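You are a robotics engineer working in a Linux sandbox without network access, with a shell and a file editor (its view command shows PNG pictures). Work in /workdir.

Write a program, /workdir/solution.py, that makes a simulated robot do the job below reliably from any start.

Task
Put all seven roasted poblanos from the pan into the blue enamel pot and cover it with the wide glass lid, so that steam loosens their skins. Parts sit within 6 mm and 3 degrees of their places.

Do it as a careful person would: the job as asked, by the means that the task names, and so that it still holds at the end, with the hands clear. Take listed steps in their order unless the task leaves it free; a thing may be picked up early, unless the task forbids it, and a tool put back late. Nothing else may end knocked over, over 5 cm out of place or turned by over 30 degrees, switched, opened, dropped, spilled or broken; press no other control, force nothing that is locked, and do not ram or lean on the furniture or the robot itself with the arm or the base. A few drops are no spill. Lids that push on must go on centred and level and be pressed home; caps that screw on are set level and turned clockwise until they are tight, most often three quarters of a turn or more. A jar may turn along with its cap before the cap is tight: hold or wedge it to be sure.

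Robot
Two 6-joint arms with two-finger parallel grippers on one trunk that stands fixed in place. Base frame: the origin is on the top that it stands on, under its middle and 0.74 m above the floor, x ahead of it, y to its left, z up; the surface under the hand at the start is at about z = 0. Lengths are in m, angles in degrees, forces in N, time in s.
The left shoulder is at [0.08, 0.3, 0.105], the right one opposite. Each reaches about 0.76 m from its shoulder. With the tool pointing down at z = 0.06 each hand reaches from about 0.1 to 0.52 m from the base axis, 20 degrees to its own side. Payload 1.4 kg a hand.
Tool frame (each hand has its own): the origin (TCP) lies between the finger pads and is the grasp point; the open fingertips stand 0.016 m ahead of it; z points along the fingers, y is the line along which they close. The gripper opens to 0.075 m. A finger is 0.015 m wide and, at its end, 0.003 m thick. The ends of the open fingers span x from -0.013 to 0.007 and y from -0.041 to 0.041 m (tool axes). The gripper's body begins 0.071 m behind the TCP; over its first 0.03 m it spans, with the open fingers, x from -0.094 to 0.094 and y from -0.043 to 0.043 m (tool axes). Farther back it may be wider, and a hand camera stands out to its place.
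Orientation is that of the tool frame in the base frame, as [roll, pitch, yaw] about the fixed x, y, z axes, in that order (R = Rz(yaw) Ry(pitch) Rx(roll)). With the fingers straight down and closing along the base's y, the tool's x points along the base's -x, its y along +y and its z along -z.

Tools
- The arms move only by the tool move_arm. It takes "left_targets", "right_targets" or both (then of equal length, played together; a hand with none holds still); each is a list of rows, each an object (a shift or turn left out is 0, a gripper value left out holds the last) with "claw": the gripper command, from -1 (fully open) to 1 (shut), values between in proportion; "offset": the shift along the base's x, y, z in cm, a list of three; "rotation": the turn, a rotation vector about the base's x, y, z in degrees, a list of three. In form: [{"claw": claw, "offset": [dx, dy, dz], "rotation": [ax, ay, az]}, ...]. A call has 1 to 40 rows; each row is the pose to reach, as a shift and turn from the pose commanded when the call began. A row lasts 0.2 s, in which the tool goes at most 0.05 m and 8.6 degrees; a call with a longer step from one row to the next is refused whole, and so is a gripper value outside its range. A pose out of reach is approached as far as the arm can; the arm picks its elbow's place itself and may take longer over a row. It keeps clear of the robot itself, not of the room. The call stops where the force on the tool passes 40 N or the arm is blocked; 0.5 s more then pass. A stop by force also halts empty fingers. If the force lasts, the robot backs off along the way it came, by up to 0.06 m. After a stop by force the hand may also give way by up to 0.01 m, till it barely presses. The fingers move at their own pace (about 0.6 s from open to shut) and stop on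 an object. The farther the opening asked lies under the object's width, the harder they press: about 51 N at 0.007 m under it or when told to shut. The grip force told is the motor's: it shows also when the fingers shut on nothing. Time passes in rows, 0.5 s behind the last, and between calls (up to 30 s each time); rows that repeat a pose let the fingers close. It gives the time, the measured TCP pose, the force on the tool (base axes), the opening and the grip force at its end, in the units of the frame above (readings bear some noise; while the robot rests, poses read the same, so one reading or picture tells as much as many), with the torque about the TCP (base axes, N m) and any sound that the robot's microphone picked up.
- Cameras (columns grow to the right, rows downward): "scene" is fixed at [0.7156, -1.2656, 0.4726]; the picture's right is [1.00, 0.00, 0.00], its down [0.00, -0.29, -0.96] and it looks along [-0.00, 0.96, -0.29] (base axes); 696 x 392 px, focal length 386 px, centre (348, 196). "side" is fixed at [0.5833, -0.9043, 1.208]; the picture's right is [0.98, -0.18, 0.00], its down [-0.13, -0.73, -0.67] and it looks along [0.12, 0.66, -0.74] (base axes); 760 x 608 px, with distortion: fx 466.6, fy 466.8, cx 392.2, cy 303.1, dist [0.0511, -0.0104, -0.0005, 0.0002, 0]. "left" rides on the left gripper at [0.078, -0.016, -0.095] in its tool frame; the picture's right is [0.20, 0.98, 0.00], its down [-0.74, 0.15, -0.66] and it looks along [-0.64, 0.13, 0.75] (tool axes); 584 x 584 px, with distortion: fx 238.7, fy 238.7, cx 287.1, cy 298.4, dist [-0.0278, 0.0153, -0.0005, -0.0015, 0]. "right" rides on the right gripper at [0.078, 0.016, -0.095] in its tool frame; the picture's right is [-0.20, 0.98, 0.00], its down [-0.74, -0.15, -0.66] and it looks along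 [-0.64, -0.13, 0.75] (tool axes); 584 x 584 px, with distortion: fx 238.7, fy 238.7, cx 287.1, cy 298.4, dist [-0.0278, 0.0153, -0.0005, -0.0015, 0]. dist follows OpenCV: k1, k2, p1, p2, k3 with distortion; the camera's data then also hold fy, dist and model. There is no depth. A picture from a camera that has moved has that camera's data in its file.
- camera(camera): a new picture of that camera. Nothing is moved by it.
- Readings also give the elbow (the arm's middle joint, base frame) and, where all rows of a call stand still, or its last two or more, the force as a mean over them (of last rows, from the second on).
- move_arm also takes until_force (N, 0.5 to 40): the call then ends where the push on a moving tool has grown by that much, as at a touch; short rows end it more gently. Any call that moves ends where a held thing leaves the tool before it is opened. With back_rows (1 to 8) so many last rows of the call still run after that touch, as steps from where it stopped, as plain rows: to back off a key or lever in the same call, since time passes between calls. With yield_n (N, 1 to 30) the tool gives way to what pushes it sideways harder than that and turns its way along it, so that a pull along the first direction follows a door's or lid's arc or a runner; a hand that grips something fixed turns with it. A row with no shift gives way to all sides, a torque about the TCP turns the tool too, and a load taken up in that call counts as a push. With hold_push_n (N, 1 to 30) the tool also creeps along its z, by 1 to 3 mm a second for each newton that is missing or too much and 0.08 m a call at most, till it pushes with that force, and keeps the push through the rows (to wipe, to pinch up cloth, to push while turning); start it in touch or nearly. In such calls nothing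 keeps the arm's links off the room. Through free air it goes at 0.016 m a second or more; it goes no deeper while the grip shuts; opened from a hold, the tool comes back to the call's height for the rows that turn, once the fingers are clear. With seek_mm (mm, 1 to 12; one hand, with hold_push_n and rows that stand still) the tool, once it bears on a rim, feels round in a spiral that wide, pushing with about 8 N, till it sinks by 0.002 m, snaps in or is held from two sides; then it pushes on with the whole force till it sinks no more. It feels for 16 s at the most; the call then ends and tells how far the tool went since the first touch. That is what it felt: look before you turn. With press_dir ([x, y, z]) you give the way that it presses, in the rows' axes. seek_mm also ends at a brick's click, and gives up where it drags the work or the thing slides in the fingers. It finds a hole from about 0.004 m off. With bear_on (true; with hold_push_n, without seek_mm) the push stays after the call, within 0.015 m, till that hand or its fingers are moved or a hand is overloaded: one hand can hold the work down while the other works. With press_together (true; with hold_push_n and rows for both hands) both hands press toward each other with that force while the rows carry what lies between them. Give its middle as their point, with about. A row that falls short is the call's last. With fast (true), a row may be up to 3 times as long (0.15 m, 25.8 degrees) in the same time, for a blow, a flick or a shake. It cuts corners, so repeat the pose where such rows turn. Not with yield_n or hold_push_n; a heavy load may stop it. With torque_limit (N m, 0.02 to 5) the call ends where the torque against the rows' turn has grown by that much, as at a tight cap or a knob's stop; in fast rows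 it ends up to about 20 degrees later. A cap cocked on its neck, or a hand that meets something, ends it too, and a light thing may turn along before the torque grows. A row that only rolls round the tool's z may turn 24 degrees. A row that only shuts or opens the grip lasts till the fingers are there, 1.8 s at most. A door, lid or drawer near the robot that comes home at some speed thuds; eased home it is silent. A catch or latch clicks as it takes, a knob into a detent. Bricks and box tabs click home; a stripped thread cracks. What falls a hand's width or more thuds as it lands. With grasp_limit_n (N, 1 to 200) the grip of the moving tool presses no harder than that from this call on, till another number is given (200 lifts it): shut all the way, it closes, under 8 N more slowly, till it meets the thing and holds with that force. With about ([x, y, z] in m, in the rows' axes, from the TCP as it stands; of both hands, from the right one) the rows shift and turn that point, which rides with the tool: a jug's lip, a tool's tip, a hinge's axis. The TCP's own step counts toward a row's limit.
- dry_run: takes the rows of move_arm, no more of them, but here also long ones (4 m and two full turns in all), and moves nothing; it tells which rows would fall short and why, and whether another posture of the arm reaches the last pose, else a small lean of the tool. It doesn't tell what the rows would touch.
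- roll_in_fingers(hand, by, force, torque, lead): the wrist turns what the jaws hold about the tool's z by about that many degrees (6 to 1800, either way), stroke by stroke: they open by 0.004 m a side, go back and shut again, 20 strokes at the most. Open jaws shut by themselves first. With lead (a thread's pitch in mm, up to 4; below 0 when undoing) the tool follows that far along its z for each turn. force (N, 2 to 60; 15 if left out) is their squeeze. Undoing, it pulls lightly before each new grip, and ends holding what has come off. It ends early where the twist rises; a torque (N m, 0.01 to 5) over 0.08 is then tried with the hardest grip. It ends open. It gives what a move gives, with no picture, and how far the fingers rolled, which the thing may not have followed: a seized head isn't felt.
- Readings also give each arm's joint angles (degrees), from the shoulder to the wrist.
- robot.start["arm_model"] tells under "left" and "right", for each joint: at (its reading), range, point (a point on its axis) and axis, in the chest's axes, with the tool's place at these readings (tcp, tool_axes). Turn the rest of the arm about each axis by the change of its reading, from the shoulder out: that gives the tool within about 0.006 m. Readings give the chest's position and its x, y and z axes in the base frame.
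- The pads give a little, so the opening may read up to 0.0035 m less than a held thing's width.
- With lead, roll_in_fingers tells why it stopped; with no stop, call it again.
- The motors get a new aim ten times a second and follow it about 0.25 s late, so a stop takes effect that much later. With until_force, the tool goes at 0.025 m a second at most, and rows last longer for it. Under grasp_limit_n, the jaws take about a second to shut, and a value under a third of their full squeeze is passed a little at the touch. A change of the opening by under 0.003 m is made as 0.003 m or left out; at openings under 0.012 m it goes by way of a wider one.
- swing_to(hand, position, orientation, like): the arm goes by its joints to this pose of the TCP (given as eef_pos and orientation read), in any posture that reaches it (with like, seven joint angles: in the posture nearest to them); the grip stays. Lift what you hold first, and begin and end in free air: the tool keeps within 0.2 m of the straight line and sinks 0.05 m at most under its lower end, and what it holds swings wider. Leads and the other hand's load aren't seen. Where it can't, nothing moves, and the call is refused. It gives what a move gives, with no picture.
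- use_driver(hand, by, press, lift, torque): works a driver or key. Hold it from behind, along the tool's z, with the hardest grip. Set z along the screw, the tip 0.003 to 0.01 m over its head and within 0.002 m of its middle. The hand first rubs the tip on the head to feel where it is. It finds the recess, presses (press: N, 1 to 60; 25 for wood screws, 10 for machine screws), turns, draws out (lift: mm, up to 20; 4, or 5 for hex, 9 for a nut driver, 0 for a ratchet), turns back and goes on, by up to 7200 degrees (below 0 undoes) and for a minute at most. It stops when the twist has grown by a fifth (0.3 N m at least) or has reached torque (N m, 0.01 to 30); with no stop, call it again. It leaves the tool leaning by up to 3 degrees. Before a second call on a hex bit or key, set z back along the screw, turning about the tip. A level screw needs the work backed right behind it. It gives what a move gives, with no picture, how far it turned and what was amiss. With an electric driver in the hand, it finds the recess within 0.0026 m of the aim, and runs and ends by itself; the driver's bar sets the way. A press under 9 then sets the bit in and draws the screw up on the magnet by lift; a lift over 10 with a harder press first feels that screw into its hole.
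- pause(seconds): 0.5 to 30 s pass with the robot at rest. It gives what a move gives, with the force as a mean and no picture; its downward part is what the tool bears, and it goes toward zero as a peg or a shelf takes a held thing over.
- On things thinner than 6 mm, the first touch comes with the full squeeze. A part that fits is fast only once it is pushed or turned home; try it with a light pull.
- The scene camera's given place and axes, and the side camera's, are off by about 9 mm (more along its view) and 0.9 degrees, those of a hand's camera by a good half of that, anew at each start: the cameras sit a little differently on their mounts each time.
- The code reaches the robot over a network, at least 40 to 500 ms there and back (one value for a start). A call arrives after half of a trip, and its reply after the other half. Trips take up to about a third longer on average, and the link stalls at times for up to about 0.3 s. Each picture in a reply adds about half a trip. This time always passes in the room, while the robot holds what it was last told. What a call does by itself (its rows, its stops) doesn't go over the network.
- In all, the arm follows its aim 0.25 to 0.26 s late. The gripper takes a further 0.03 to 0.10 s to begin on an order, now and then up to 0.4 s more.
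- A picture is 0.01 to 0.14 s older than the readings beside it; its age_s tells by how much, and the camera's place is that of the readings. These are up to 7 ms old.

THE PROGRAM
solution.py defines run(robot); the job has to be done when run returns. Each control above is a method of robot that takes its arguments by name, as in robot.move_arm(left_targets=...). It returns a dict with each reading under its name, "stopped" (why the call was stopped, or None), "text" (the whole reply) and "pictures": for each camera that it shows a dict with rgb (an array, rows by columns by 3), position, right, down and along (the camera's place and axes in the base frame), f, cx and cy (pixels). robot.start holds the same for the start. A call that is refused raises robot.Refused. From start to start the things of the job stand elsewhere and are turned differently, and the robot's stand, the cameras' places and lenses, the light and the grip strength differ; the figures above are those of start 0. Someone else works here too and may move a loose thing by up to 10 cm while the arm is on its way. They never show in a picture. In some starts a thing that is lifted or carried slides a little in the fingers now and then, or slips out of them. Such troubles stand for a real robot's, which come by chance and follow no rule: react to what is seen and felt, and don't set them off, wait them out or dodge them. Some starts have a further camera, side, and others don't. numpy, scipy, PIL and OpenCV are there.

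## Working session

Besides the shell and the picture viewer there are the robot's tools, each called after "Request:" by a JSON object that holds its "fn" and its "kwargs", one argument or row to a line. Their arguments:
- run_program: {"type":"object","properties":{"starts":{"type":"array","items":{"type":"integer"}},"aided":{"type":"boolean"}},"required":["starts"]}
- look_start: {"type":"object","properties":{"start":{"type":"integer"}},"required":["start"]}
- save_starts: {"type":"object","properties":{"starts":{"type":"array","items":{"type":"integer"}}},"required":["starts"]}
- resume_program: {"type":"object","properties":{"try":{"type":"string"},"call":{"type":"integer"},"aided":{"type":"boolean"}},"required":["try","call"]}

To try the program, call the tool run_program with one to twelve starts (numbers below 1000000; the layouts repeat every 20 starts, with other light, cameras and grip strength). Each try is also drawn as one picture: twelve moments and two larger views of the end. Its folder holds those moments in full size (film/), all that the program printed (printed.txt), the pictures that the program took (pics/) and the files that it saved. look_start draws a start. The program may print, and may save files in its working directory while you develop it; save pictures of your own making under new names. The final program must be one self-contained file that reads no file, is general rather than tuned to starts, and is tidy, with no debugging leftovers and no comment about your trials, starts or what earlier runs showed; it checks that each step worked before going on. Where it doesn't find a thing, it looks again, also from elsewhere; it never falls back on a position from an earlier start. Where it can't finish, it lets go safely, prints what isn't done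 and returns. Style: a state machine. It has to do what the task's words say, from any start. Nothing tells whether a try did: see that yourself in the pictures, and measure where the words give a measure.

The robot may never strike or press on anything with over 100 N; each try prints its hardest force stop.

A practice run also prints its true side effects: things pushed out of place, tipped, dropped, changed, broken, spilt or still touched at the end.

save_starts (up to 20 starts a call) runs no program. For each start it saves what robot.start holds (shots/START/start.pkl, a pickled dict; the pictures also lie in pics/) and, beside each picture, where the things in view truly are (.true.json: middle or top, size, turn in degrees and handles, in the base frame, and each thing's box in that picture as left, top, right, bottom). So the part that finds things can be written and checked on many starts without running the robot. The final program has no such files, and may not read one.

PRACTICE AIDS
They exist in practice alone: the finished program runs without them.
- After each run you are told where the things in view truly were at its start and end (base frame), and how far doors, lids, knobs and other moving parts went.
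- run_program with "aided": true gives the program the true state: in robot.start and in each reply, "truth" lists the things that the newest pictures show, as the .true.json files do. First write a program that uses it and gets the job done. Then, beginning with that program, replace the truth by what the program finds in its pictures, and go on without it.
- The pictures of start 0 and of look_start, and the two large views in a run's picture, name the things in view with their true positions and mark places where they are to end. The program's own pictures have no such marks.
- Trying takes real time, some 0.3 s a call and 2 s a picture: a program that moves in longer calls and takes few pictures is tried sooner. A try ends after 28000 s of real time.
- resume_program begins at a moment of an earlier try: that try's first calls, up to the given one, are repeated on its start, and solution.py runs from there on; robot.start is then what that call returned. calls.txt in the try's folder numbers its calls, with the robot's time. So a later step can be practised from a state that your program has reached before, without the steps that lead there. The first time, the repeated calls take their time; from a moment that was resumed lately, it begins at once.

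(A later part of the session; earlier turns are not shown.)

View /workdir/dev/v.png

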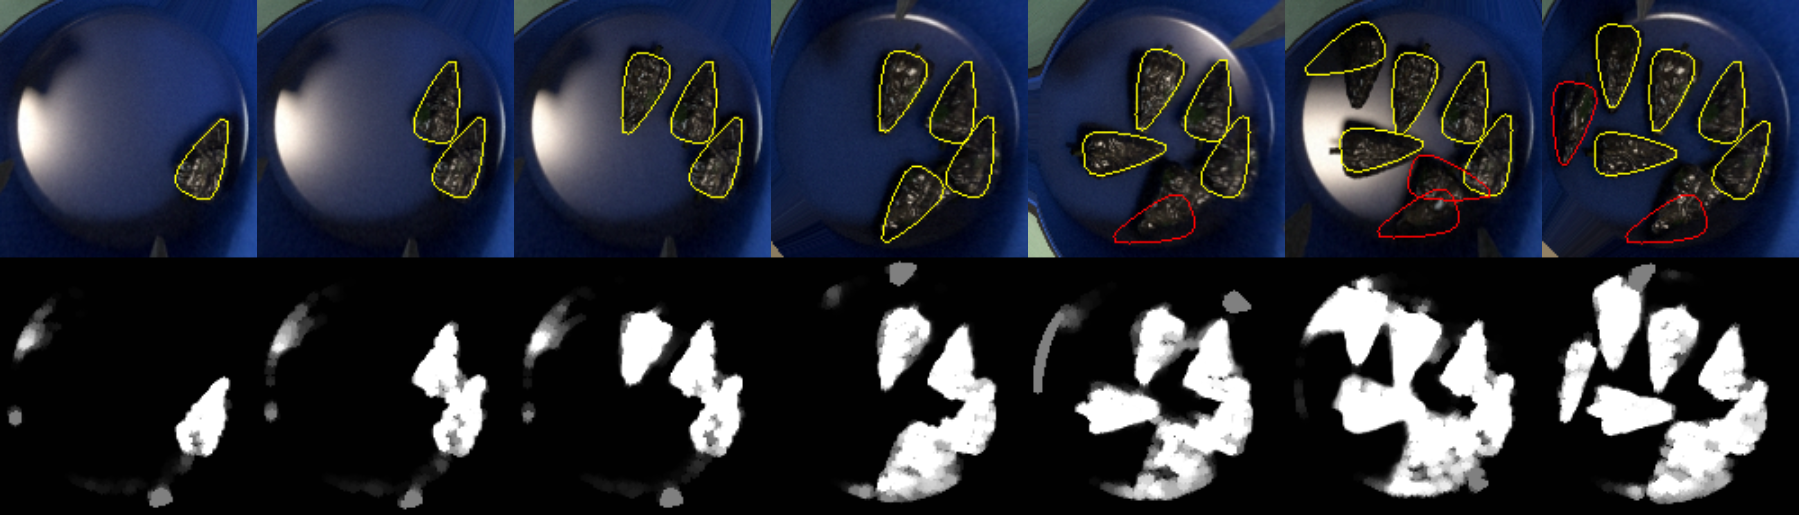

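```bash
cd /workdir/dev && wc -l p*.py wrap.py lib.py && cat p0_const.py p1_geom.py
```

```text
   20 p0_const.py
  181 p1_geom.py
  131 p2_fit.py
   86 p3_shapes.py
  205 p4_find.py
  186 p5_arm.py
  427 p6_job.py
   63 wrap.py
   21 lib.py
 1320 total
"""Puts seven poblanos from the pan into the blue pot and covers it with the glass lid.

The right hand carries the poblanos. The left hand sets the lid on while the right hand's camera
watches. Everything is found with the hand cameras. Lengths are in metres, angles in radians.
"""
import cv2
import numpy as np
from scipy import ndimage
from scipy.optimize import least_squares
from scipy.spatial.transform import Rotation

POBLANOS = 7
PAN_FLOOR, POBLANO_MIDDLE, POBLANO_TOP = 0.004, 0.02, 0.037
POT_RADIUS, POT_HEIGHT, HANDLE_REACH = 0.142, 0.110, 0.178
LID_RADIUS, BAND_HEIGHT, SEAT_HEIGHT = 0.145, 0.0118, 0.102
KNOB_RADIUS, KNOB_HEIGHT = 0.0195, 0.052
OPEN_WIDTH, FINGERTIP = 0.075, 0.016
GENTLE_GRIP, FIRM_GRIP = 5, 200
TRAVEL_HEIGHT = 0.185
UP = np.array([0.0, 0.0, 1.0])


# ---------------------------------------------------------------- geometry

def turn(rotvec):
    return Rotation.from_rotvec(rotvec).as_matrix()


def turn_between(start, end):
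    return Rotation.from_matrix(end @ start.T).as_rotvec()


def unit(v):
    return v / np.maximum(np.linalg.norm(v, axis=-1, keepdims=True), 1e-12)


def heading(angle):
    return np.array([np.cos(angle), np.sin(angle), 0.0])


def wrapped(angle, period=2 * np.pi):
    return (angle + period / 2) % period - period / 2


def apart(a, b):
    """Distance as seen from above."""
    return np.linalg.norm(np.asarray(a)[..., :2] - np.asarray(b)[..., :2], axis=-1)


def at_height(point, height):
    return np.array([point[0], point[1], height])


def circle(centre, radius, height, count=12):
    return at_height(centre, height) + radius * np.array([heading(2 * np.pi * i / count) for i in range(count)])


def fingers_down(yaw):
    """Tool axes with the fingers straight down and the camera facing `yaw`."""
    return turn(yaw * UP) @ np.diag([-1.0, 1.0, -1.0])


def leant(axes, lean, toward):
    """Tool axes tipped so that the fingers point more to the side `toward`."""
    return turn(lean * np.cross(heading(toward), UP)) @ axes


def facing(axes):
    return np.arctan2(axes[1, 1], axes[0, 1]) - np.pi / 2


class View:
    """A picture and the camera that took it."""

    def __init__(self, rgb, eye, axes, matrix, dist, hidden=None):
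        self.rgb, self.eye, self.axes, self.matrix, self.dist = rgb, eye, axes, matrix, dist
        self.hidden = np.zeros(rgb.shape[:2], np.uint8) if hidden is None else hidden

    @classmethod
    def of(cls, picture):
        axes = np.array([picture["right"], picture["down"], picture["along"]], float).T
        matrix = np.array([[picture["f"], 0, picture["cx"]],
                           [0, picture.get("fy", picture["f"]), picture["cy"]], [0, 0, 1.0]])
        return cls(np.asarray(picture["rgb"]), np.array(picture["position"], float),
                   Rotation.from_matrix(axes).as_matrix(), matrix,
                   np.array(picture.get("dist", np.zeros(5)), float))

    def placed(self, eye, axes):
        return View(self.rgb, eye, axes, self.matrix, self.dist, self.hidden)

    def without(self, mask):
        return View(self.rgb, self.eye, self.axes, self.matrix, self.dist, self.hidden | mask)

    def project(self, points):
        """Pixels of points; those behind or far beside the camera land far outside."""
        local = (np.asarray(points) - self.eye) @ self.axes
        depth = np.maximum(local[..., 2], 1e-6)
        x, y = local[..., 0] / depth, local[..., 1] / depth
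        r2 = x * x + y * y
        lost = r2 > 4.0
        r2 = np.minimum(r2, 4.0)
        k1, k2, p1, p2, k3 = self.dist
        radial = 1 + r2 * (k1 + r2 * (k2 + r2 * k3))
        pixels = np.stack([x * radial + 2 * p1 * x * y + p2 * (r2 + 2 * x * x),
                           y * radial + p1 * (r2 + 2 * y * y) + 2 * p2 * x * y], -1)
        pixels = pixels * np.diag(self.matrix)[:2] + self.matrix[:2, 2]
        pixels[lost] = -5000.0
        return pixels

    def rays(self, pixels):
        flat = cv2.undistortPoints(np.asarray(pixels, float).reshape(-1, 1, 2), self.matrix, self.dist)
        flat = flat.reshape(-1, 2)
        return unit(np.c_[flat, np.ones(len(flat))] @ self.axes.T)

    def inside(self, pixels, border=0):
        rows, cols = self.rgb.shape[:2]
        return ((pixels[..., 0] >= border) & (pixels[..., 0] <= cols - 1 - border)
                & (pixels[..., 1] >= border) & (pixels[..., 1] <= rows - 1 - border))


def sample(image, pixels, outside=None):
    """Values of an image at a two-dimensional grid of pixels."""
    grid = np.ascontiguousarray(pixels, np.float32)
    if outside is None:
        return cv2.remap(image, grid, None, cv2.INTER_LINEAR, borderMode=cv2.BORDER_REPLICATE)
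    return cv2.remap(image, grid, None, cv2.INTER_LINEAR, borderMode=cv2.BORDER_CONSTANT,
                     borderValue=outside)


class Chain:
    """Kinematics of one arm's six joints.

    `skew` (about the three wrist axes) and `rise` say how the tool truly lies against its readings.
    """

    MARGIN = np.radians(3.5)
    STRAIGHT_ELBOW = np.radians(34)

    def __init__(self, start, side):
        model = start["arm_model"][side]
        self.used = [i for i, (low, high) in enumerate(model["range"]) if high > low]
        chest = np.array(start["chest position"], float)
        self.home = np.radians(model["at"])[self.used]
        self.points = np.array(model["point"])[self.used] + chest
        self.axes = unit(np.array(model["axis"])[self.used])
        self.tcp = np.array(model["tcp"]) + chest
        self.tool = Rotation.from_matrix(np.array(model["tool_axes"]).T).as_matrix()
        limits = np.radians(model["range"])[self.used].T
        self.low, self.high = limits[0] + self.MARGIN, limits[1] - self.MARGIN
        self.low[2] = self.STRAIGHT_ELBOW
        self.skew, self.rise = np.zeros(3), 0.0

    def links(self, joints):
        turned, shift = np.eye(3), np.zeros(3)
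        points, axes = [], []
        for point, axis, step in zip(self.points, self.axes, turn(self.axes * (joints - self.home)[:, None])):
            points.append(turned @ point + shift)
            axes.append(turned @ axis)
            shift = shift + turned @ (point - step @ point)
            turned = turned @ step
        return (turned @ self.tcp + shift + self.rise * UP, turn(self.skew @ axes[3:]) @ turned @ self.tool,
                np.array(points), np.array(axes))

    def pose(self, joints):
        return self.links(joints)[:2]

    def bearing(self, point):
        return np.arctan2(point[1] - self.points[0, 1], point[0] - self.points[0, 0])

    def solve(self, position, axes, seed=None, free=False):
        """Joints for a pose, or None if it is out of reach. `free` ignores the joints' limits."""
        if seed is None:
            seed = self.seed(position, axes)
        joints = np.array(seed, float)
        for _ in range(40):
            at, tool, points, joint_axes = self.links(joints)
            error = np.r_[position - at, 0.2 * turn_between(tool, axes)]
            if np.linalg.norm(error) < 2e-5:
                break
            jacobian = np.vstack([np.cross(joint_axes, at - points).T, 0.2 * joint_axes.T])
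            step = np.linalg.solve(jacobian.T @ jacobian + 2e-5 * np.eye(6), jacobian.T @ error)
            joints += step * min(1.0, 0.4 / np.abs(step).max())
            if joints[2] < 0.3:
                break
        if free:
            return joints
        joints[5] = wrapped(joints[5])
        within = np.all(joints >= self.low) and np.all(joints <= self.high)
        return joints if within and np.linalg.norm(error) < 1e-3 else None

    def seed(self, position, axes):
        bearing, up = self.bearing(position), np.sign(self.axes[0, 2])
        return np.array([up * bearing, 0.4, 1.3, 1.2, np.pi / 2, -up * wrapped(facing(axes) - bearing)])

    def leaning(self, position, axes):
        """Joints that reach a position with the least outward lean from the given axes, or None."""
        for lean in np.radians(np.arange(0, 56, 2.5)):
            joints = self.solve(position, leant(axes, lean, self.bearing(position)))
            if joints is not None:
                return joints
        return None
```

```bash
cd /workdir/dev && cat p2_fit.py p3_shapes.py p4_find.py
```

```text
# ---------------------------------------------------------------- fitting outlines to edges

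def brightness(colour):
    return colour.mean(-1)


def blueness(colour):
    red, green, blue = np.moveaxis(colour, -1, 0)
    return (blue - np.maximum(red, green)) / (blue + 12.0)


def greenness(colour):
    return (colour[..., 1] - colour[..., 0]) / (colour[..., 1] + 12.0)


def ramp(value, low, high):
    return np.clip((value - low) / (high - low), 0.0, 1.0)


def dark_inside(inner, outer):
    return ramp(np.log((brightness(outer) + 8) / (brightness(inner) + 8)), 0.05, 0.45)


def blue_inside(inner, outer):
    return ramp(blueness(inner) - blueness(outer), 0.05, 0.3)


def blue_outside(inner, outer):
    return blue_inside(outer, inner)


def any_contrast(inner, outer):
    return ramp(np.linalg.norm(inner - outer, axis=-1) / (brightness(inner + outer) + 30), 0.02, 0.14)


def steel_inside(inner, outer):
    tinted = ramp(greenness(outer) - greenness(inner), 0.01, 0.08)
    return any_contrast(inner, outer) * ramp(blueness(inner), 0.3, 0.15) * (0.6 + 0.4 * tinted)


def steel_outside(inner, outer):
    return steel_inside(outer, inner)


def find_edges(view, pixels, normals, raters, reach):
    """Edges across an outline: for each its outline point, its distance in pixels and a rating."""
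    steps = np.arange(-reach - 3, reach + 3.01, 0.5)
    image = view.rgb.astype(np.float32)
    along = normals @ np.array([[0.0, 1.0], [-1.0, 0.0]])
    grid = pixels[:, None] + steps[:, None] * normals[:, None]
    profile = np.mean([sample(image, grid + k * along[:, None]) for k in (-1.5, -0.5, 0.5, 1.5)], axis=0)
    slope = np.linalg.norm(ndimage.gaussian_filter1d(profile, 1.5, axis=1, order=1), axis=2)
    left, middle, right = slope[:, 4:-6], slope[:, 5:-5], slope[:, 6:-4]
    point, step = np.nonzero((middle > left) & (middle >= right) & (middle > 0.8))
    left, middle, right = left[point, step], middle[point, step], right[point, step]
    step = step + 5
    distance = steps[step] + 0.25 * (left - right) / (left - 2 * middle + right)
    inner = profile[point, step - 3] + profile[point, step - 4]
    outer = profile[point, step + 3] + profile[point, step + 4]
    rating = np.zeros(len(point))
    for rater in set(raters):
        mine = raters[point] == rater
        rating[mine] = rater(inner[mine] / 2, outer[mine] / 2)
    good = (rating > 0.1) & view.inside(pixels[point] + distance[:, None] * normals[point], 2)
    return point[good], distance[good], rating[good]


def best_shift(slopes, prior, edges, width):
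    """The change of parameters that lays most outline points on edges, by sampling and reweighting."""
    point, distance, rating = edges
    count, size = slopes.shape
    rows = slopes[point]
    first = np.flatnonzero(np.r_[True, np.diff(point) > 0])

    def merit(shifts):
        fit = rating * np.exp(-0.5 * ((shifts @ rows.T - distance) / width) ** 2)
        return np.maximum.reduceat(fit, first, axis=1).sum(1) - 0.004 * count * ((shifts - prior) ** 2).sum(1)

    def polish(shift):
        for spread in (2.0, 1.5, 1.0, 1.0, 1.0):
            weight = 0.5 * rating * np.exp(-0.5 * ((rows @ shift - distance) / (spread * width)) ** 2)
            shift = np.linalg.solve((rows.T * weight) @ rows + np.eye(size), rows.T @ (weight * distance) + prior)
        return shift

    picks = np.random.default_rng(0).choice(len(point), (3000, size), p=rating ** 2 / (rating ** 2).sum())
    picked = rows[picks]
    guesses = np.linalg.solve(picked.transpose(0, 2, 1) @ picked + np.eye(size),
                              picked.transpose(0, 2, 1) @ distance[picks][..., None] + prior[:, None])[..., 0]
    leaders = guesses[np.argsort(-merit(guesses))[:12]]
    shifts = np.array([polish(shift) for shift in [np.zeros(size), *leaders]])
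    return shifts[np.argmax(merit(shifts))]


def fit_outline(views, outline, guess, spread, reach):
    """Fits the parameters of an outline to the edges in one or more pictures taken alike.

    `outline(parameters)` gives pixels, outward normals and an edge rater for each point.
    Returns the parameters, the share of the visible outline that lies on edges, and the share
    of the outline that is visible.
    """
    guess, spread = np.array(guess, float), np.array(spread, float)
    values = guess.copy()
    for stage_reach, width in ((reach, 1.5), (7, 0.9), (3, 0.7), (2, None)):
        pixels, normals, raters = outline(values)
        seen = views[0].inside(pixels, 3) & (sample(views[0].hidden, pixels[None], 1)[0] == 0)
        if seen.sum() < 15:
            return values, 0.0, 0.0
        found = [find_edges(view, pixels[seen], normals[seen], raters[seen], stage_reach) for view in views]
        point, distance, rating = (np.concatenate(part) for part in zip(*found))
        if len(point) < 15:
            return values, 0.0, seen.mean()
        if width is None:
            support = np.zeros(seen.sum())
            np.maximum.at(support, point, np.minimum(2 * rating, 1.0) * (np.abs(distance) < 1.2))
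            return values, support.mean(), seen.mean()
        slopes = np.array([((outline(values + 1e-3 * step)[0] - pixels) * normals).sum(1)[seen] / 1e-3
                           for step in np.diag(spread)]).T
        order = np.argsort(point, kind="stable")
        values = values + spread * best_shift(np.clip(slopes, -300, 300), (guess - values) / spread,
                                              (point[order], distance[order], rating[order]), width)


def projected(view, points, tangents, outward):
    """Pixels and outward picture normals of points on a curve."""
    pixels = view.project(points)
    along = unit(view.project(points + 1e-4 * tangents) - pixels)
    normals = along @ np.array([[0.0, 1.0], [-1.0, 0.0]])
    side = np.sign(((view.project(points + 1e-4 * outward) - pixels) * normals).sum(1))
    return pixels, normals * side[:, None]


# ---------------------------------------------------------------- outlines of fingers, pot and lid

FULL_CIRCLE = np.linspace(0, 2 * np.pi, 72, endpoint=False)
FINGER_EDGES = [
    ((-0.0080, 0.0373, 0.011), (-0.0499, 0.0398, -0.035), (0, -1, 0), 16),
    ((0.0066, 0.0407, 0.012), (0.0066, 0.0446, -0.010), (0, 1, 0), 8),
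    ((0.0066, 0.0465, -0.016), (0.0066, 0.0589, -0.046), (0, 1, 0), 12),
    ((0.0056, 0.0390, 0.016), (0.0056, 0.0402, 0.016), (0, 0, 1), 3),
]


def joined(parts):
    return tuple(np.concatenate(column) for column in zip(*parts))


def line_edge(view, start, end, outward, count, rater):
    points = np.linspace(start, end, count)
    return (*projected(view, points, unit(np.subtract(end, start)), np.asarray(outward)), np.full(count, rater))


def ring_edge(view, centre, tilt, ring, side, rater, angles=FULL_CIRCLE):
    """The outer (side 1) or inner (side -1) contour of a ring given as radius, height and bead radius."""
    radius, height, bead = ring
    radial = np.c_[np.cos(angles), np.sin(angles), 0 * angles] @ tilt.T
    tangents = np.cross(tilt[:, 2], radial)
    core = centre + radius * radial + height * tilt[:, 2]
    outward = side * unit(np.cross(core - view.eye, tangents))
    return (*projected(view, core + bead * outward, tangents, outward), np.full(len(angles), rater))


def facing_arc(view, centre, tilt, radius):
    """Direction and half the angle of the side of a cylinder that faces the camera."""
    x, y, _ = (view.eye - centre) @ tilt
    return np.arctan2(y, x), np.arccos(min(radius / np.hypot(x, y), 0.999))


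def finger_outline(view):
    mirrors = (np.array([1, 1, 1]), np.array([1, -1, 1]))
    return joined(line_edge(view, start * mirror, end * mirror, outward * mirror, count, dark_inside)
                  for mirror in mirrors for start, end, outward, count in FINGER_EDGES)


class Round:
    """The place of a round thing: the middle of its foot and its tilt about x and y."""

    def __init__(self, values, support=0.0):
        self.values, self.support = np.array(values, float), support
        self.centre = self.values[:3]
        self.tilt = turn([self.values[3], self.values[4], 0.0])
        self.slant = np.hypot(*self.values[3:])

    def at(self, height):
        return self.centre + height * self.tilt[:, 2]


def pot_outline(view, pot, wall=True, rim=True):
    centre, tilt = pot.centre, pot.tilt
    middle, half = facing_arc(view, centre, tilt, POT_RADIUS)
    parts = []
    if rim:
        parts.append(ring_edge(view, centre, tilt, (POT_RADIUS - 0.0006, POT_HEIGHT, 0), 1, blue_inside))
    if rim and wall:
        parts.append(ring_edge(view, centre, tilt, (POT_RADIUS + 0.002, POT_HEIGHT - 0.002, 0), 1, blue_outside,
                               middle + half * np.linspace(-0.9, 0.9, 24)))
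    if wall:
        parts.append(ring_edge(view, centre, tilt, (POT_RADIUS - 0.018, 0.018, 0.018), 1, blue_inside,
                               middle + half * np.linspace(-0.9, 0.9, 40)))
        for outward in (tilt @ heading(middle - half), tilt @ heading(middle + half)):
            parts.append(line_edge(view, pot.at(0.02) + POT_RADIUS * outward, pot.at(0.08) + POT_RADIUS * outward,
                                   outward, 8, blue_inside))
    return joined(parts)


def lid_outline(view, lid, knob=True):
    centre, tilt = lid.centre, lid.tilt
    middle, half = facing_arc(view, centre, tilt, KNOB_RADIUS)
    parts = [ring_edge(view, centre, tilt, (LID_RADIUS, BAND_HEIGHT, 0), 1, steel_inside, middle + FULL_CIRCLE[9:-8]),
             ring_edge(view, centre, tilt, (0.1303, BAND_HEIGHT, 0), 1, steel_outside, middle + FULL_CIRCLE)]
    if knob:
        parts.append(ring_edge(view, centre, tilt, (KNOB_RADIUS - 0.003, 0.057, 0.003), 1, dark_inside,
                               middle + np.pi + (np.pi - half) * np.linspace(-1, 1, 20)))
        parts.append(ring_edge(view, centre, tilt, (KNOB_RADIUS - 0.0015, 0.047, 0.0015), 1, dark_inside,
                               middle + half * np.array([-1, -0.85, -0.7, -0.55, 0.55, 0.7, 0.85, 1])))
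    return joined(parts)


# ---------------------------------------------------------------- finding things in a picture

CELL = 0.002


def disc(diameter):
    size = 2 * int(diameter / CELL / 2) + 1
    return cv2.getStructuringElement(cv2.MORPH_ELLIPSE, (size, size))


def square_grid(centre, reach, height, cell=CELL):
    steps = np.arange(-reach, reach + cell / 2, cell)
    x, y = np.meshgrid(centre[0] + steps, centre[1] + steps, indexing="ij")
    return np.dstack([x, y, np.full_like(x, height)])


def cover(mask, pixels, margin):
    """Marks the convex hull of some pixels in a mask."""
    hull = cv2.convexHull(np.clip(pixels, -3000, 3000).astype(np.int32))
    cv2.fillConvexPoly(mask, hull, 1)
    cv2.polylines(mask, [hull], True, 1, 2 * margin)


def hand_mask(view, width, laden):
    """What the gripper, and a poblano if it is `laden`, hide from its own camera (given in tool axes)."""
    mask = np.zeros(view.rgb.shape[:2], np.uint8)
    finger = np.array([[-0.006, 0, 0.017], [0.007, 0, 0.017], [0.007, 0.004, 0.017], [0.007, 0.008, -0.012],
                       [0.007, 0.024, -0.05], [-0.052, 0, -0.036], [-0.07, 0, -0.06], [-0.07, 0.024, -0.06]])
    for side in (1, -1):
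        cover(mask, view.project((finger + [0, width / 2, 0]) * [1, side, 1]), 3)
    if laden:
        cover(mask, view.project(np.r_[circle([0, 0], 1, 0) * [0.062, 0.03, 0], circle([0, 0], 1, 0.018) * [0.05, 0.02, 1]]), 6)
    mask[400:] = 1
    return mask


def pot_mask(view, pot):
    mask = np.zeros(view.rgb.shape[:2], np.uint8)
    rim = (POT_RADIUS + 0.004) * np.c_[np.cos(FULL_CIRCLE), np.sin(FULL_CIRCLE), 0 * FULL_CIRCLE] @ pot.tilt.T
    pixels = view.project(np.r_[pot.at(0.01) + rim, pot.at(POT_HEIGHT) + rim])
    pixels = pixels[pixels[:, 0] > -4000]
    if len(pixels) > 2:
        cover(mask, pixels, 1)
    return mask


def locate_pot(view):
    """The place on the table where an upright pot would cover the blue of the picture best, or None."""
    rows, cols = np.mgrid[3:400:7, 3:view.rgb.shape[1]:7].reshape(2, -1)
    rays = view.rays(np.c_[cols, rows])
    useful = (view.hidden[rows, cols] == 0) & (rays[:, 2] < -0.15)
    colour = cv2.blur(view.rgb, (5, 5))[rows, cols][useful].astype(np.float32)
    vote = ramp(blueness(colour), 0.15, 0.35) - 0.35
    slope = (rays[useful, :2] / -rays[useful, 2:]).astype(np.float32)
    top, span = view.eye[:2] + slope * (view.eye[2] - POT_HEIGHT), slope * POT_HEIGHT
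    best = np.array([0.35, 0.0])
    for reach, cell in ((0.48, 0.04), (0.04, 0.008)):
        places = square_grid(best, reach, 0, cell)[..., :2].reshape(-1, 2)
        offset = (places[:, None] - top).astype(np.float32)
        share = np.clip((offset * span).sum(2) / ((span ** 2).sum(1) + 1e-9), 0, 1)
        score = (((offset - share[..., None] * span) ** 2).sum(2) < POT_RADIUS ** 2) @ vote
        best = places[np.argmax(score)]
    return np.r_[best, 0.0] if score.max() > 25 else None


def fit_pot(view, guess):
    wall = apart(view.eye, guess) > POT_RADIUS + 0.025
    values, support, seen = fit_outline([view], lambda values: pot_outline(view, Round(values), wall),
                                        [*guess, 0, 0], [0.02, 0.02, 0.015, 0.05, 0.05], 35)
    pot = Round(values, support)
    return pot if support > 0.6 and seen > 0.4 and pot.slant < 0.17 and abs(values[2]) < 0.045 else None


def find_pot(view, guess=None):
    pot = None if guess is None else fit_pot(view, guess)
    if pot is None:
        guess = locate_pot(view)
        pot = None if guess is None else fit_pot(view, guess)
    return pot


def refit_pot_wall(view, pot):
    """The pot again, by its foot and wall alone, where the lid hides its rim."""
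    def moved(shift):
        return Round(np.r_[pot.centre + pot.tilt[:, :2] @ shift, pot.values[3:]])

    shift, support, seen = fit_outline([view], lambda shift: pot_outline(view, moved(shift), rim=False),
                                       [0, 0], [0.015, 0.015], 25)
    return moved(shift) if support > 0.65 and seen > 0.4 else None


def handle_direction(view, pot):
    """The direction of the pot's handles, or None if neither shows."""
    bars = np.array([[pot.at(0.095) + pot.tilt @ (0.172 * heading(angle) + along * heading(angle + np.pi / 2))
                      for along in np.linspace(-0.025, 0.025, 9)] for angle in FULL_CIRCLE])
    pixels = view.project(bars)
    blue = cv2.dilate((blueness(view.rgb.astype(np.float32)) > 0.3).astype(np.float32), np.ones((5, 5)))
    votes = (sample(blue, pixels, 0) * (sample(cv2.dilate(pot_mask(view, pot), np.ones((7, 7))), pixels, 1) == 0))
    total = votes.sum(1) @ np.exp(2j * FULL_CIRCLE)
    return np.angle(total) / 2 if abs(total) > 8 else None


def fit_lid(view, guess, knob=True):
    values, support, seen = fit_outline([view], lambda values: lid_outline(view, Round(values), knob),
                                        guess, [0.02, 0.02, 0.02, 0.06, 0.06], 35)
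    lid = Round(values, support)
    return lid if support > 0.55 and seen > 0.4 and np.linalg.norm(lid.centre - view.eye) < 0.62 else None


def find_lid(view, centre, reach, height):
    """The lid whose foot lies at about this height: dark spots are tried as its knob."""
    grid = square_grid(centre, reach, height + KNOB_HEIGHT, 2 * CELL)
    pixels = view.project(grid)
    light = np.log(brightness(sample(view.rgb, pixels).astype(np.float32)) + 8)
    spot = cv2.GaussianBlur(light, None, 8) - cv2.GaussianBlur(light, None, 3)
    spot[(sample(view.hidden, pixels, 1) > 0) | (np.linalg.norm(grid - view.eye, axis=2) > 0.6)] = 0
    peaks = np.argwhere((spot == ndimage.maximum_filter(spot, 9)) & (spot > 0.06))
    best = None
    for row, col in sorted(peaks, key=lambda peak: -spot[tuple(peak)])[:12]:
        lid = fit_lid(view, [*grid[row, col, :2], height, 0, 0])
        if lid and (best is None or lid.support > best.support):
            best = lid
        if best and best.support > 0.85:
            break
    return best


class Poblano:
    """Where a poblano lies, where its stem points, how well it matches and how much of it shows."""

    OUTLINE = np.array([[-0.055, 0.004], [-0.04, 0.011], [-0.02, 0.018], [0.0, 0.0225],
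                        [0.02, 0.0255], [0.032, 0.022], [0.038, 0.012]])

    def __init__(self, centre, angle, match=0.0, seen=1.0):
        self.centre, self.angle, self.match, self.seen = np.array(centre, float), angle, match, seen

    def distance(self, points):
        """How far points lie outside its body, seen from above."""
        offset = np.asarray(points)[..., :2] - self.centre[:2]
        along = offset @ heading(self.angle)[:2]
        across = np.abs(offset @ heading(self.angle + np.pi / 2)[:2])
        side = across - np.interp(along, *self.OUTLINE.T)
        end = np.maximum(self.OUTLINE[0, 0] - along, along - self.OUTLINE[-1, 0])
        return np.minimum(np.maximum(side, end), 0) + np.hypot(np.maximum(side, 0), np.maximum(end, 0))


def charred_map(view, grid):
    """From above: 1 where it is dark or wrinkled like charred skin, -1 where not, 0 where unknown."""
    shade = np.log(brightness(view.rgb.astype(np.float32)) + 10)
    wrinkles = ramp(cv2.blur(np.abs(ndimage.gaussian_laplace(shade, 1.2)), (5, 5)), 0.008, 0.03)
    wrinkles = cv2.erode(cv2.dilate(wrinkles, np.ones((3, 3))), cv2.getStructuringElement(cv2.MORPH_ELLIPSE, (11, 11)))
    layers = []
    for level in (-0.007, 0.007):
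        pixels = view.project(grid + level * UP)
        unknown = sample(view.hidden, pixels, 1) > 0
        colour = sample(cv2.blur(view.rgb, (3, 3)), pixels).astype(np.float32)
        light = colour.max(-1) + 4
        ground = cv2.morphologyEx(np.where(unknown, 0, cv2.medianBlur(light, 5)), cv2.MORPH_CLOSE, disc(0.09)) + 1
        charred = (ramp(light / ground, 0.65, 0.3)
                   + sample(wrinkles, pixels) * ramp(cv2.erode(light, disc(0.009)) / ground, 0.9, 0.6))
        charred = np.minimum(charred, 1) * ramp(blueness(colour), 0.4, 0.25)
        layers.append(np.where(unknown, 0, 2 * charred - 1).astype(np.float32))
    return np.minimum(*layers)


def match_poblanos(charred, grid):
    """The best matches of a poblano's shape in the map, none overlapping another."""
    patch = square_grid([0, 0], 0.068, 0)
    best, best_angle = np.full(charred.shape, -1.0), np.zeros(charred.shape)
    for angle in np.radians(np.arange(0, 360, 5)):
        distance = Poblano([0, 0, 0], angle).distance(patch)
        body, halo = ramp(distance, 0.001, -0.003), ramp(distance, 0.001, 0.004) * (distance < 0.011)
        score = cv2.filter2D(charred, -1, 0.65 * body / body.sum() - 0.35 * halo / halo.sum(),
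                             borderType=cv2.BORDER_CONSTANT)
        best_angle[score > best] = angle
        best = np.maximum(best, score)
    found, taken = [], np.zeros(charred.shape, bool)
    while best.max() > 0.4:
        at = np.unravel_index(np.argmax(best), best.shape)
        poblano = Poblano(grid[at], best_angle[at], best[at])
        distance = poblano.distance(grid)
        poblano.seen = np.count_nonzero(charred[distance < 0]) * CELL ** 2 / 0.0033
        best[distance < 0.016] = -1
        if taken[distance < 0].mean() < 0.15:
            taken |= distance < 0
            found.append(poblano)
    return found


def find_poblanos(view, centre, reach):
    grid = square_grid(centre, reach, POBLANO_MIDDLE)
    return match_poblanos(charred_map(view, grid), grid)


def pot_contents(view, pot):
    """A map of the pot's floor about its middle: 1 where something lies, -1 where it is bare, 0 where unseen."""
    grid = square_grid([0, 0], POT_RADIUS, POBLANO_MIDDLE)
    charred = charred_map(view, pot.centre + grid @ pot.tilt.T)
    eye = (view.eye - pot.centre) @ pot.tilt
    through_mouth = grid + (eye - grid) * (POT_HEIGHT - POBLANO_MIDDLE) / (eye[2] - POBLANO_MIDDLE)
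    charred[apart(through_mouth, [0, 0]) > POT_RADIUS - 0.01] = 0
    charred[apart(grid, [0, 0]) > POT_RADIUS - 0.004] = -1
    return cv2.morphologyEx(charred, cv2.MORPH_OPEN, disc(0.011))
```

```bash
cd /workdir/dev && cat p5_arm.py
```

```text
# ---------------------------------------------------------------- one arm

class OutOfReach(Exception):
    pass


def gripper_hull(width):
    """Points on the outside of the gripper and its camera, in tool axes."""
    half = width / 2
    edges = [((0.007, half + 0.004, FINGERTIP), (0.007, half + 0.008, -0.012)),
             ((0.007, half + 0.008, -0.012), (0.007, half + 0.026, -0.06)),
             ((-0.008, half + 0.004, FINGERTIP), (-0.075, half + 0.022, -0.06)),
             ((-0.094, 0.045, -0.071), (0.094, 0.045, -0.071)),
             ((-0.094, 0.045, -0.071), (-0.094, 0.045, -0.16)),
             ((0.094, 0.045, -0.071), (0.11, 0.045, -0.12)),
             ((-0.094, 0.0, -0.071), (0.094, 0.0, -0.071))]
    side = np.concatenate([np.linspace(start, end, 7) for start, end in edges])
    return np.r_[side, side * [1, -1, 1]]


class Arm:
    """Moves by joint angles, allows for the joints' friction and sag, and looks through its camera."""

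    def __init__(self, robot, side):
        self.robot, self.side = robot, side
        self.told, self.chain = Chain(robot.start, side), Chain(robot.start, side)
        self.doubt = np.diag([0.05, 0.05, 0.05, 0.008]) ** 2
        self.friction = np.radians([0.3, 0.8, 0.75, 0.7, 1.0, 0.85])
        self.sag, self.way = np.zeros(6), np.zeros(6)
        self.read(robot.start)
        self.aim = self.joints
        self.first_view = View.of(robot.start["pictures"][side])
        tcp, axes = self.told.pose(self.joints)
        self.told_mount = self.mount = axes.T @ (self.first_view.eye - tcp), axes.T @ self.first_view.axes

    @property
    def tcp(self):
        return self.chain.pose(self.joints)[0]

    @property
    def axes(self):
        return self.chain.pose(self.joints)[1]

    def read(self, reply):
        axes = Rotation.from_euler("xyz", reply[self.side + "_orientation"], degrees=True).as_matrix()
        angles = np.radians(reply[self.side + "_joint angles"])[self.told.used]
        self.joints = self.told.solve(np.array(reply[self.side + "_eef_pos"]), axes, angles, free=True)
        self.width = reply[self.side + "_gripper_width"]

    def reach(self, position, axes):
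        joints = self.chain.leaning(position, axes)
        if joints is None:
            raise OutOfReach(f"the {self.side} hand cannot reach {np.round(position, 2)}")
        return joints

    def play(self, aims, claw=None, **options):
        """One row for each set of joint angles. Tells whether the call ran to its end."""
        start, start_axes = self.told.pose(self.aim)
        rows = [{"offset": (100 * (position - start)).tolist(),
                 "rotation": np.degrees(turn_between(start_axes, axes)).tolist()}
                for position, axes in map(self.told.pose, aims)]
        if claw is not None:
            rows[0]["claw"] = float(claw)
        reply = self.robot.move_arm(**{self.side + "_targets": rows}, **options)
        self.read(reply)
        self.aim = self.joints if reply["stopped"] else aims[-1]
        return not reply["stopped"]

    def eased(self, aims, pace):
        """Rows along a path of joint angles that speed up, go `pace` metres a row and slow down."""
        path = np.concatenate([np.linspace(start, end, 12) for start, end in zip(aims, aims[1:])])
        poses = [self.told.pose(joints) for joints in path]
        length = np.cumsum([0] + [max(np.linalg.norm(b[0] - a[0]), 0.32 * np.linalg.norm(turn_between(a[1], b[1])), 1e-9)
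                                  for a, b in zip(poses, poses[1:])])
        rows = np.arange(1, int(np.ceil(length[-1] / pace)) + 3)
        progress = np.cumsum(np.minimum(np.minimum(rows, rows[::-1]), 3))
        return np.array([np.interp(length[-1] * progress / progress[-1], length, joint) for joint in path.T]).T

    def move(self, *goals, pace=0.04, touching=False, **options):
        """Goes through the given joint angles. Tells whether it got there without a stop."""
        aims = [self.aim]
        for start, goal in zip((self.joints, *goals), goals):
            moving = np.abs(goal - start) > 0.002
            self.way = np.where(moving, np.sign(goal - start), self.way)
            aims.append(goal + self.sag + self.friction * self.way)
        rows = self.eased(aims, pace)
        for first in range(0, len(rows), 39):
            part = rows[first:first + 39]
            if not self.play([*part, part[-1]], **options):
                return False
        if not touching:
            missing = np.clip(goals[-1] - self.joints, -0.04, 0.04) * moving
            self.sag = np.clip(self.sag + 0.5 * missing, -0.035, 0.035)
            self.friction = np.clip(self.friction + 0.2 * missing * self.way, 0.002, 0.025)
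        return True

    def settle(self, goal, within, **options):
        """Goes to the joint angles and corrects until the TCP is this near."""
        for _ in range(4):
            if not self.move(goal, **options):
                return False
            if np.linalg.norm(self.chain.pose(goal)[0] - self.tcp) < within:
                break
        return True

    def relax(self):
        """Takes the push off whatever the tool touches."""
        self.way = np.zeros(6)
        self.play(self.eased([self.aim, self.joints + self.sag], 0.01))

    def set_fingers(self, width, force=FIRM_GRIP, rows=3):
        self.play([self.aim] * rows, 1 - 2 * min(width, OPEN_WIDTH) / OPEN_WIDTH, grasp_limit_n=force)

    def grip(self, force):
        """Shuts the fingers and waits until they have come to rest."""
        self.set_fingers(0.0, force)
        for _ in range(5):
            before = self.width
            self.set_fingers(0.0, force)
            if abs(self.width - before) < 0.0008:
                break

    def look(self, laden=False):
        view = View.of(self.robot.camera(camera=self.side)["pictures"][self.side])
        axes = view.axes @ self.told_mount[1].T
        self.joints = self.told.solve(view.eye - axes @ self.told_mount[0], axes, self.joints, free=True)
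        return self.framed(view.without(hand_mask(view.placed(*self.mount), self.width, laden)))

    def framed(self, view):
        tcp, axes = self.chain.pose(self.joints)
        return view.placed(tcp + axes @ self.mount[0], axes @ self.mount[1])

    def calibrate(self):
        """Finds where the camera truly sits from the outline of the open fingers."""
        def mount(values):
            return self.told_mount[0] + values[:3], turn(values[3:]) @ self.told_mount[1]

        views = [self.first_view, self.look()]
        values, support, _ = fit_outline(views, lambda values: finger_outline(views[0].placed(*mount(values))),
                                         np.zeros(6), [0.006] * 3 + [0.008] * 3, 30)
        if support > 0.5:
            self.mount = mount(values)

    def level_by(self, thing):
        """Corrects the arm's model by a thing that stands level on the table. Gives its corrected place."""
        tcp, _, _, axes = self.chain.links(self.joints)
        effect = np.zeros((5, 4))
        effect[:3, :3], effect[3:, :3], effect[2, 3] = np.cross(axes[3:], thing.centre - tcp).T, axes[3:].T[:2], 1
        gain = self.doubt @ effect[2:].T @ np.linalg.inv(effect[2:] @ self.doubt @ effect[2:].T
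                                                         + np.diag([0.005, 0.014, 0.014]) ** 2)
        change = -gain @ thing.values[2:]
        self.doubt += np.diag([0.003, 0.003, 0.003, 0.001]) ** 2 - gain @ effect[2:] @ self.doubt
        self.chain.skew, self.chain.rise = self.chain.skew + change[:3], self.chain.rise + change[3]
        return Round(thing.values + effect @ change, thing.support)

    def viewpoint(self, points, eye, floor):
        """Joints that show the points clear of the fingers, from near `eye`, with the hand above `floor`."""
        hull = gripper_hull(OPEN_WIDTH)

        def misfit(joints):
            tcp, axes = self.chain.pose(joints)
            camera = tcp + axes @ self.mount[0]
            x, y, z = ((points - camera) @ axes @ self.mount[1]).T
            across, up = np.arctan2(x, z), np.arctan2(-y, z)
            beyond = np.r_[np.abs(across) - np.radians(46), up - np.radians(48), np.radians(10) - up]
            return np.r_[np.maximum(beyond, 0) / 0.03, (camera - eye) / 0.04,
                         max(0, floor - tcp[2] - (hull @ axes[2]).min()) / 0.003, 0.5 * (joints[5] - self.joints[5])]

        low, high = self.chain.low, self.chain.high
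        swing = self.chain.seed(points.mean(0), np.eye(3))[0]
        fits = [least_squares(misfit, np.clip([swing, -0.1, 1.3, 1.4, np.pi / 2, roll], low + 0.01, high - 0.01),
                              bounds=(low, high), max_nfev=40, ftol=1e-4) for roll in (-1.5, 0, 1.5)]
        return min(fits, key=lambda fit: fit.cost).x

    def ascent(self, height):
        """Joint angles on the way straight up to a height."""
        tcp, axes = self.chain.pose(self.joints)
        steps = int(np.ceil((height - tcp[2]) / 0.045))
        way = [self.chain.leaning(at_height(tcp, z), axes) for z in np.linspace(tcp[2], height, max(steps, 0) + 1)[1:]]
        return [joints for joints in way if joints is not None]

    def travel(self, *goals, **options):
        """Goes to the goals, rising first if the hand is low."""
        return self.move(*self.ascent(TRAVEL_HEIGHT - 0.015), *goals, **options)
```

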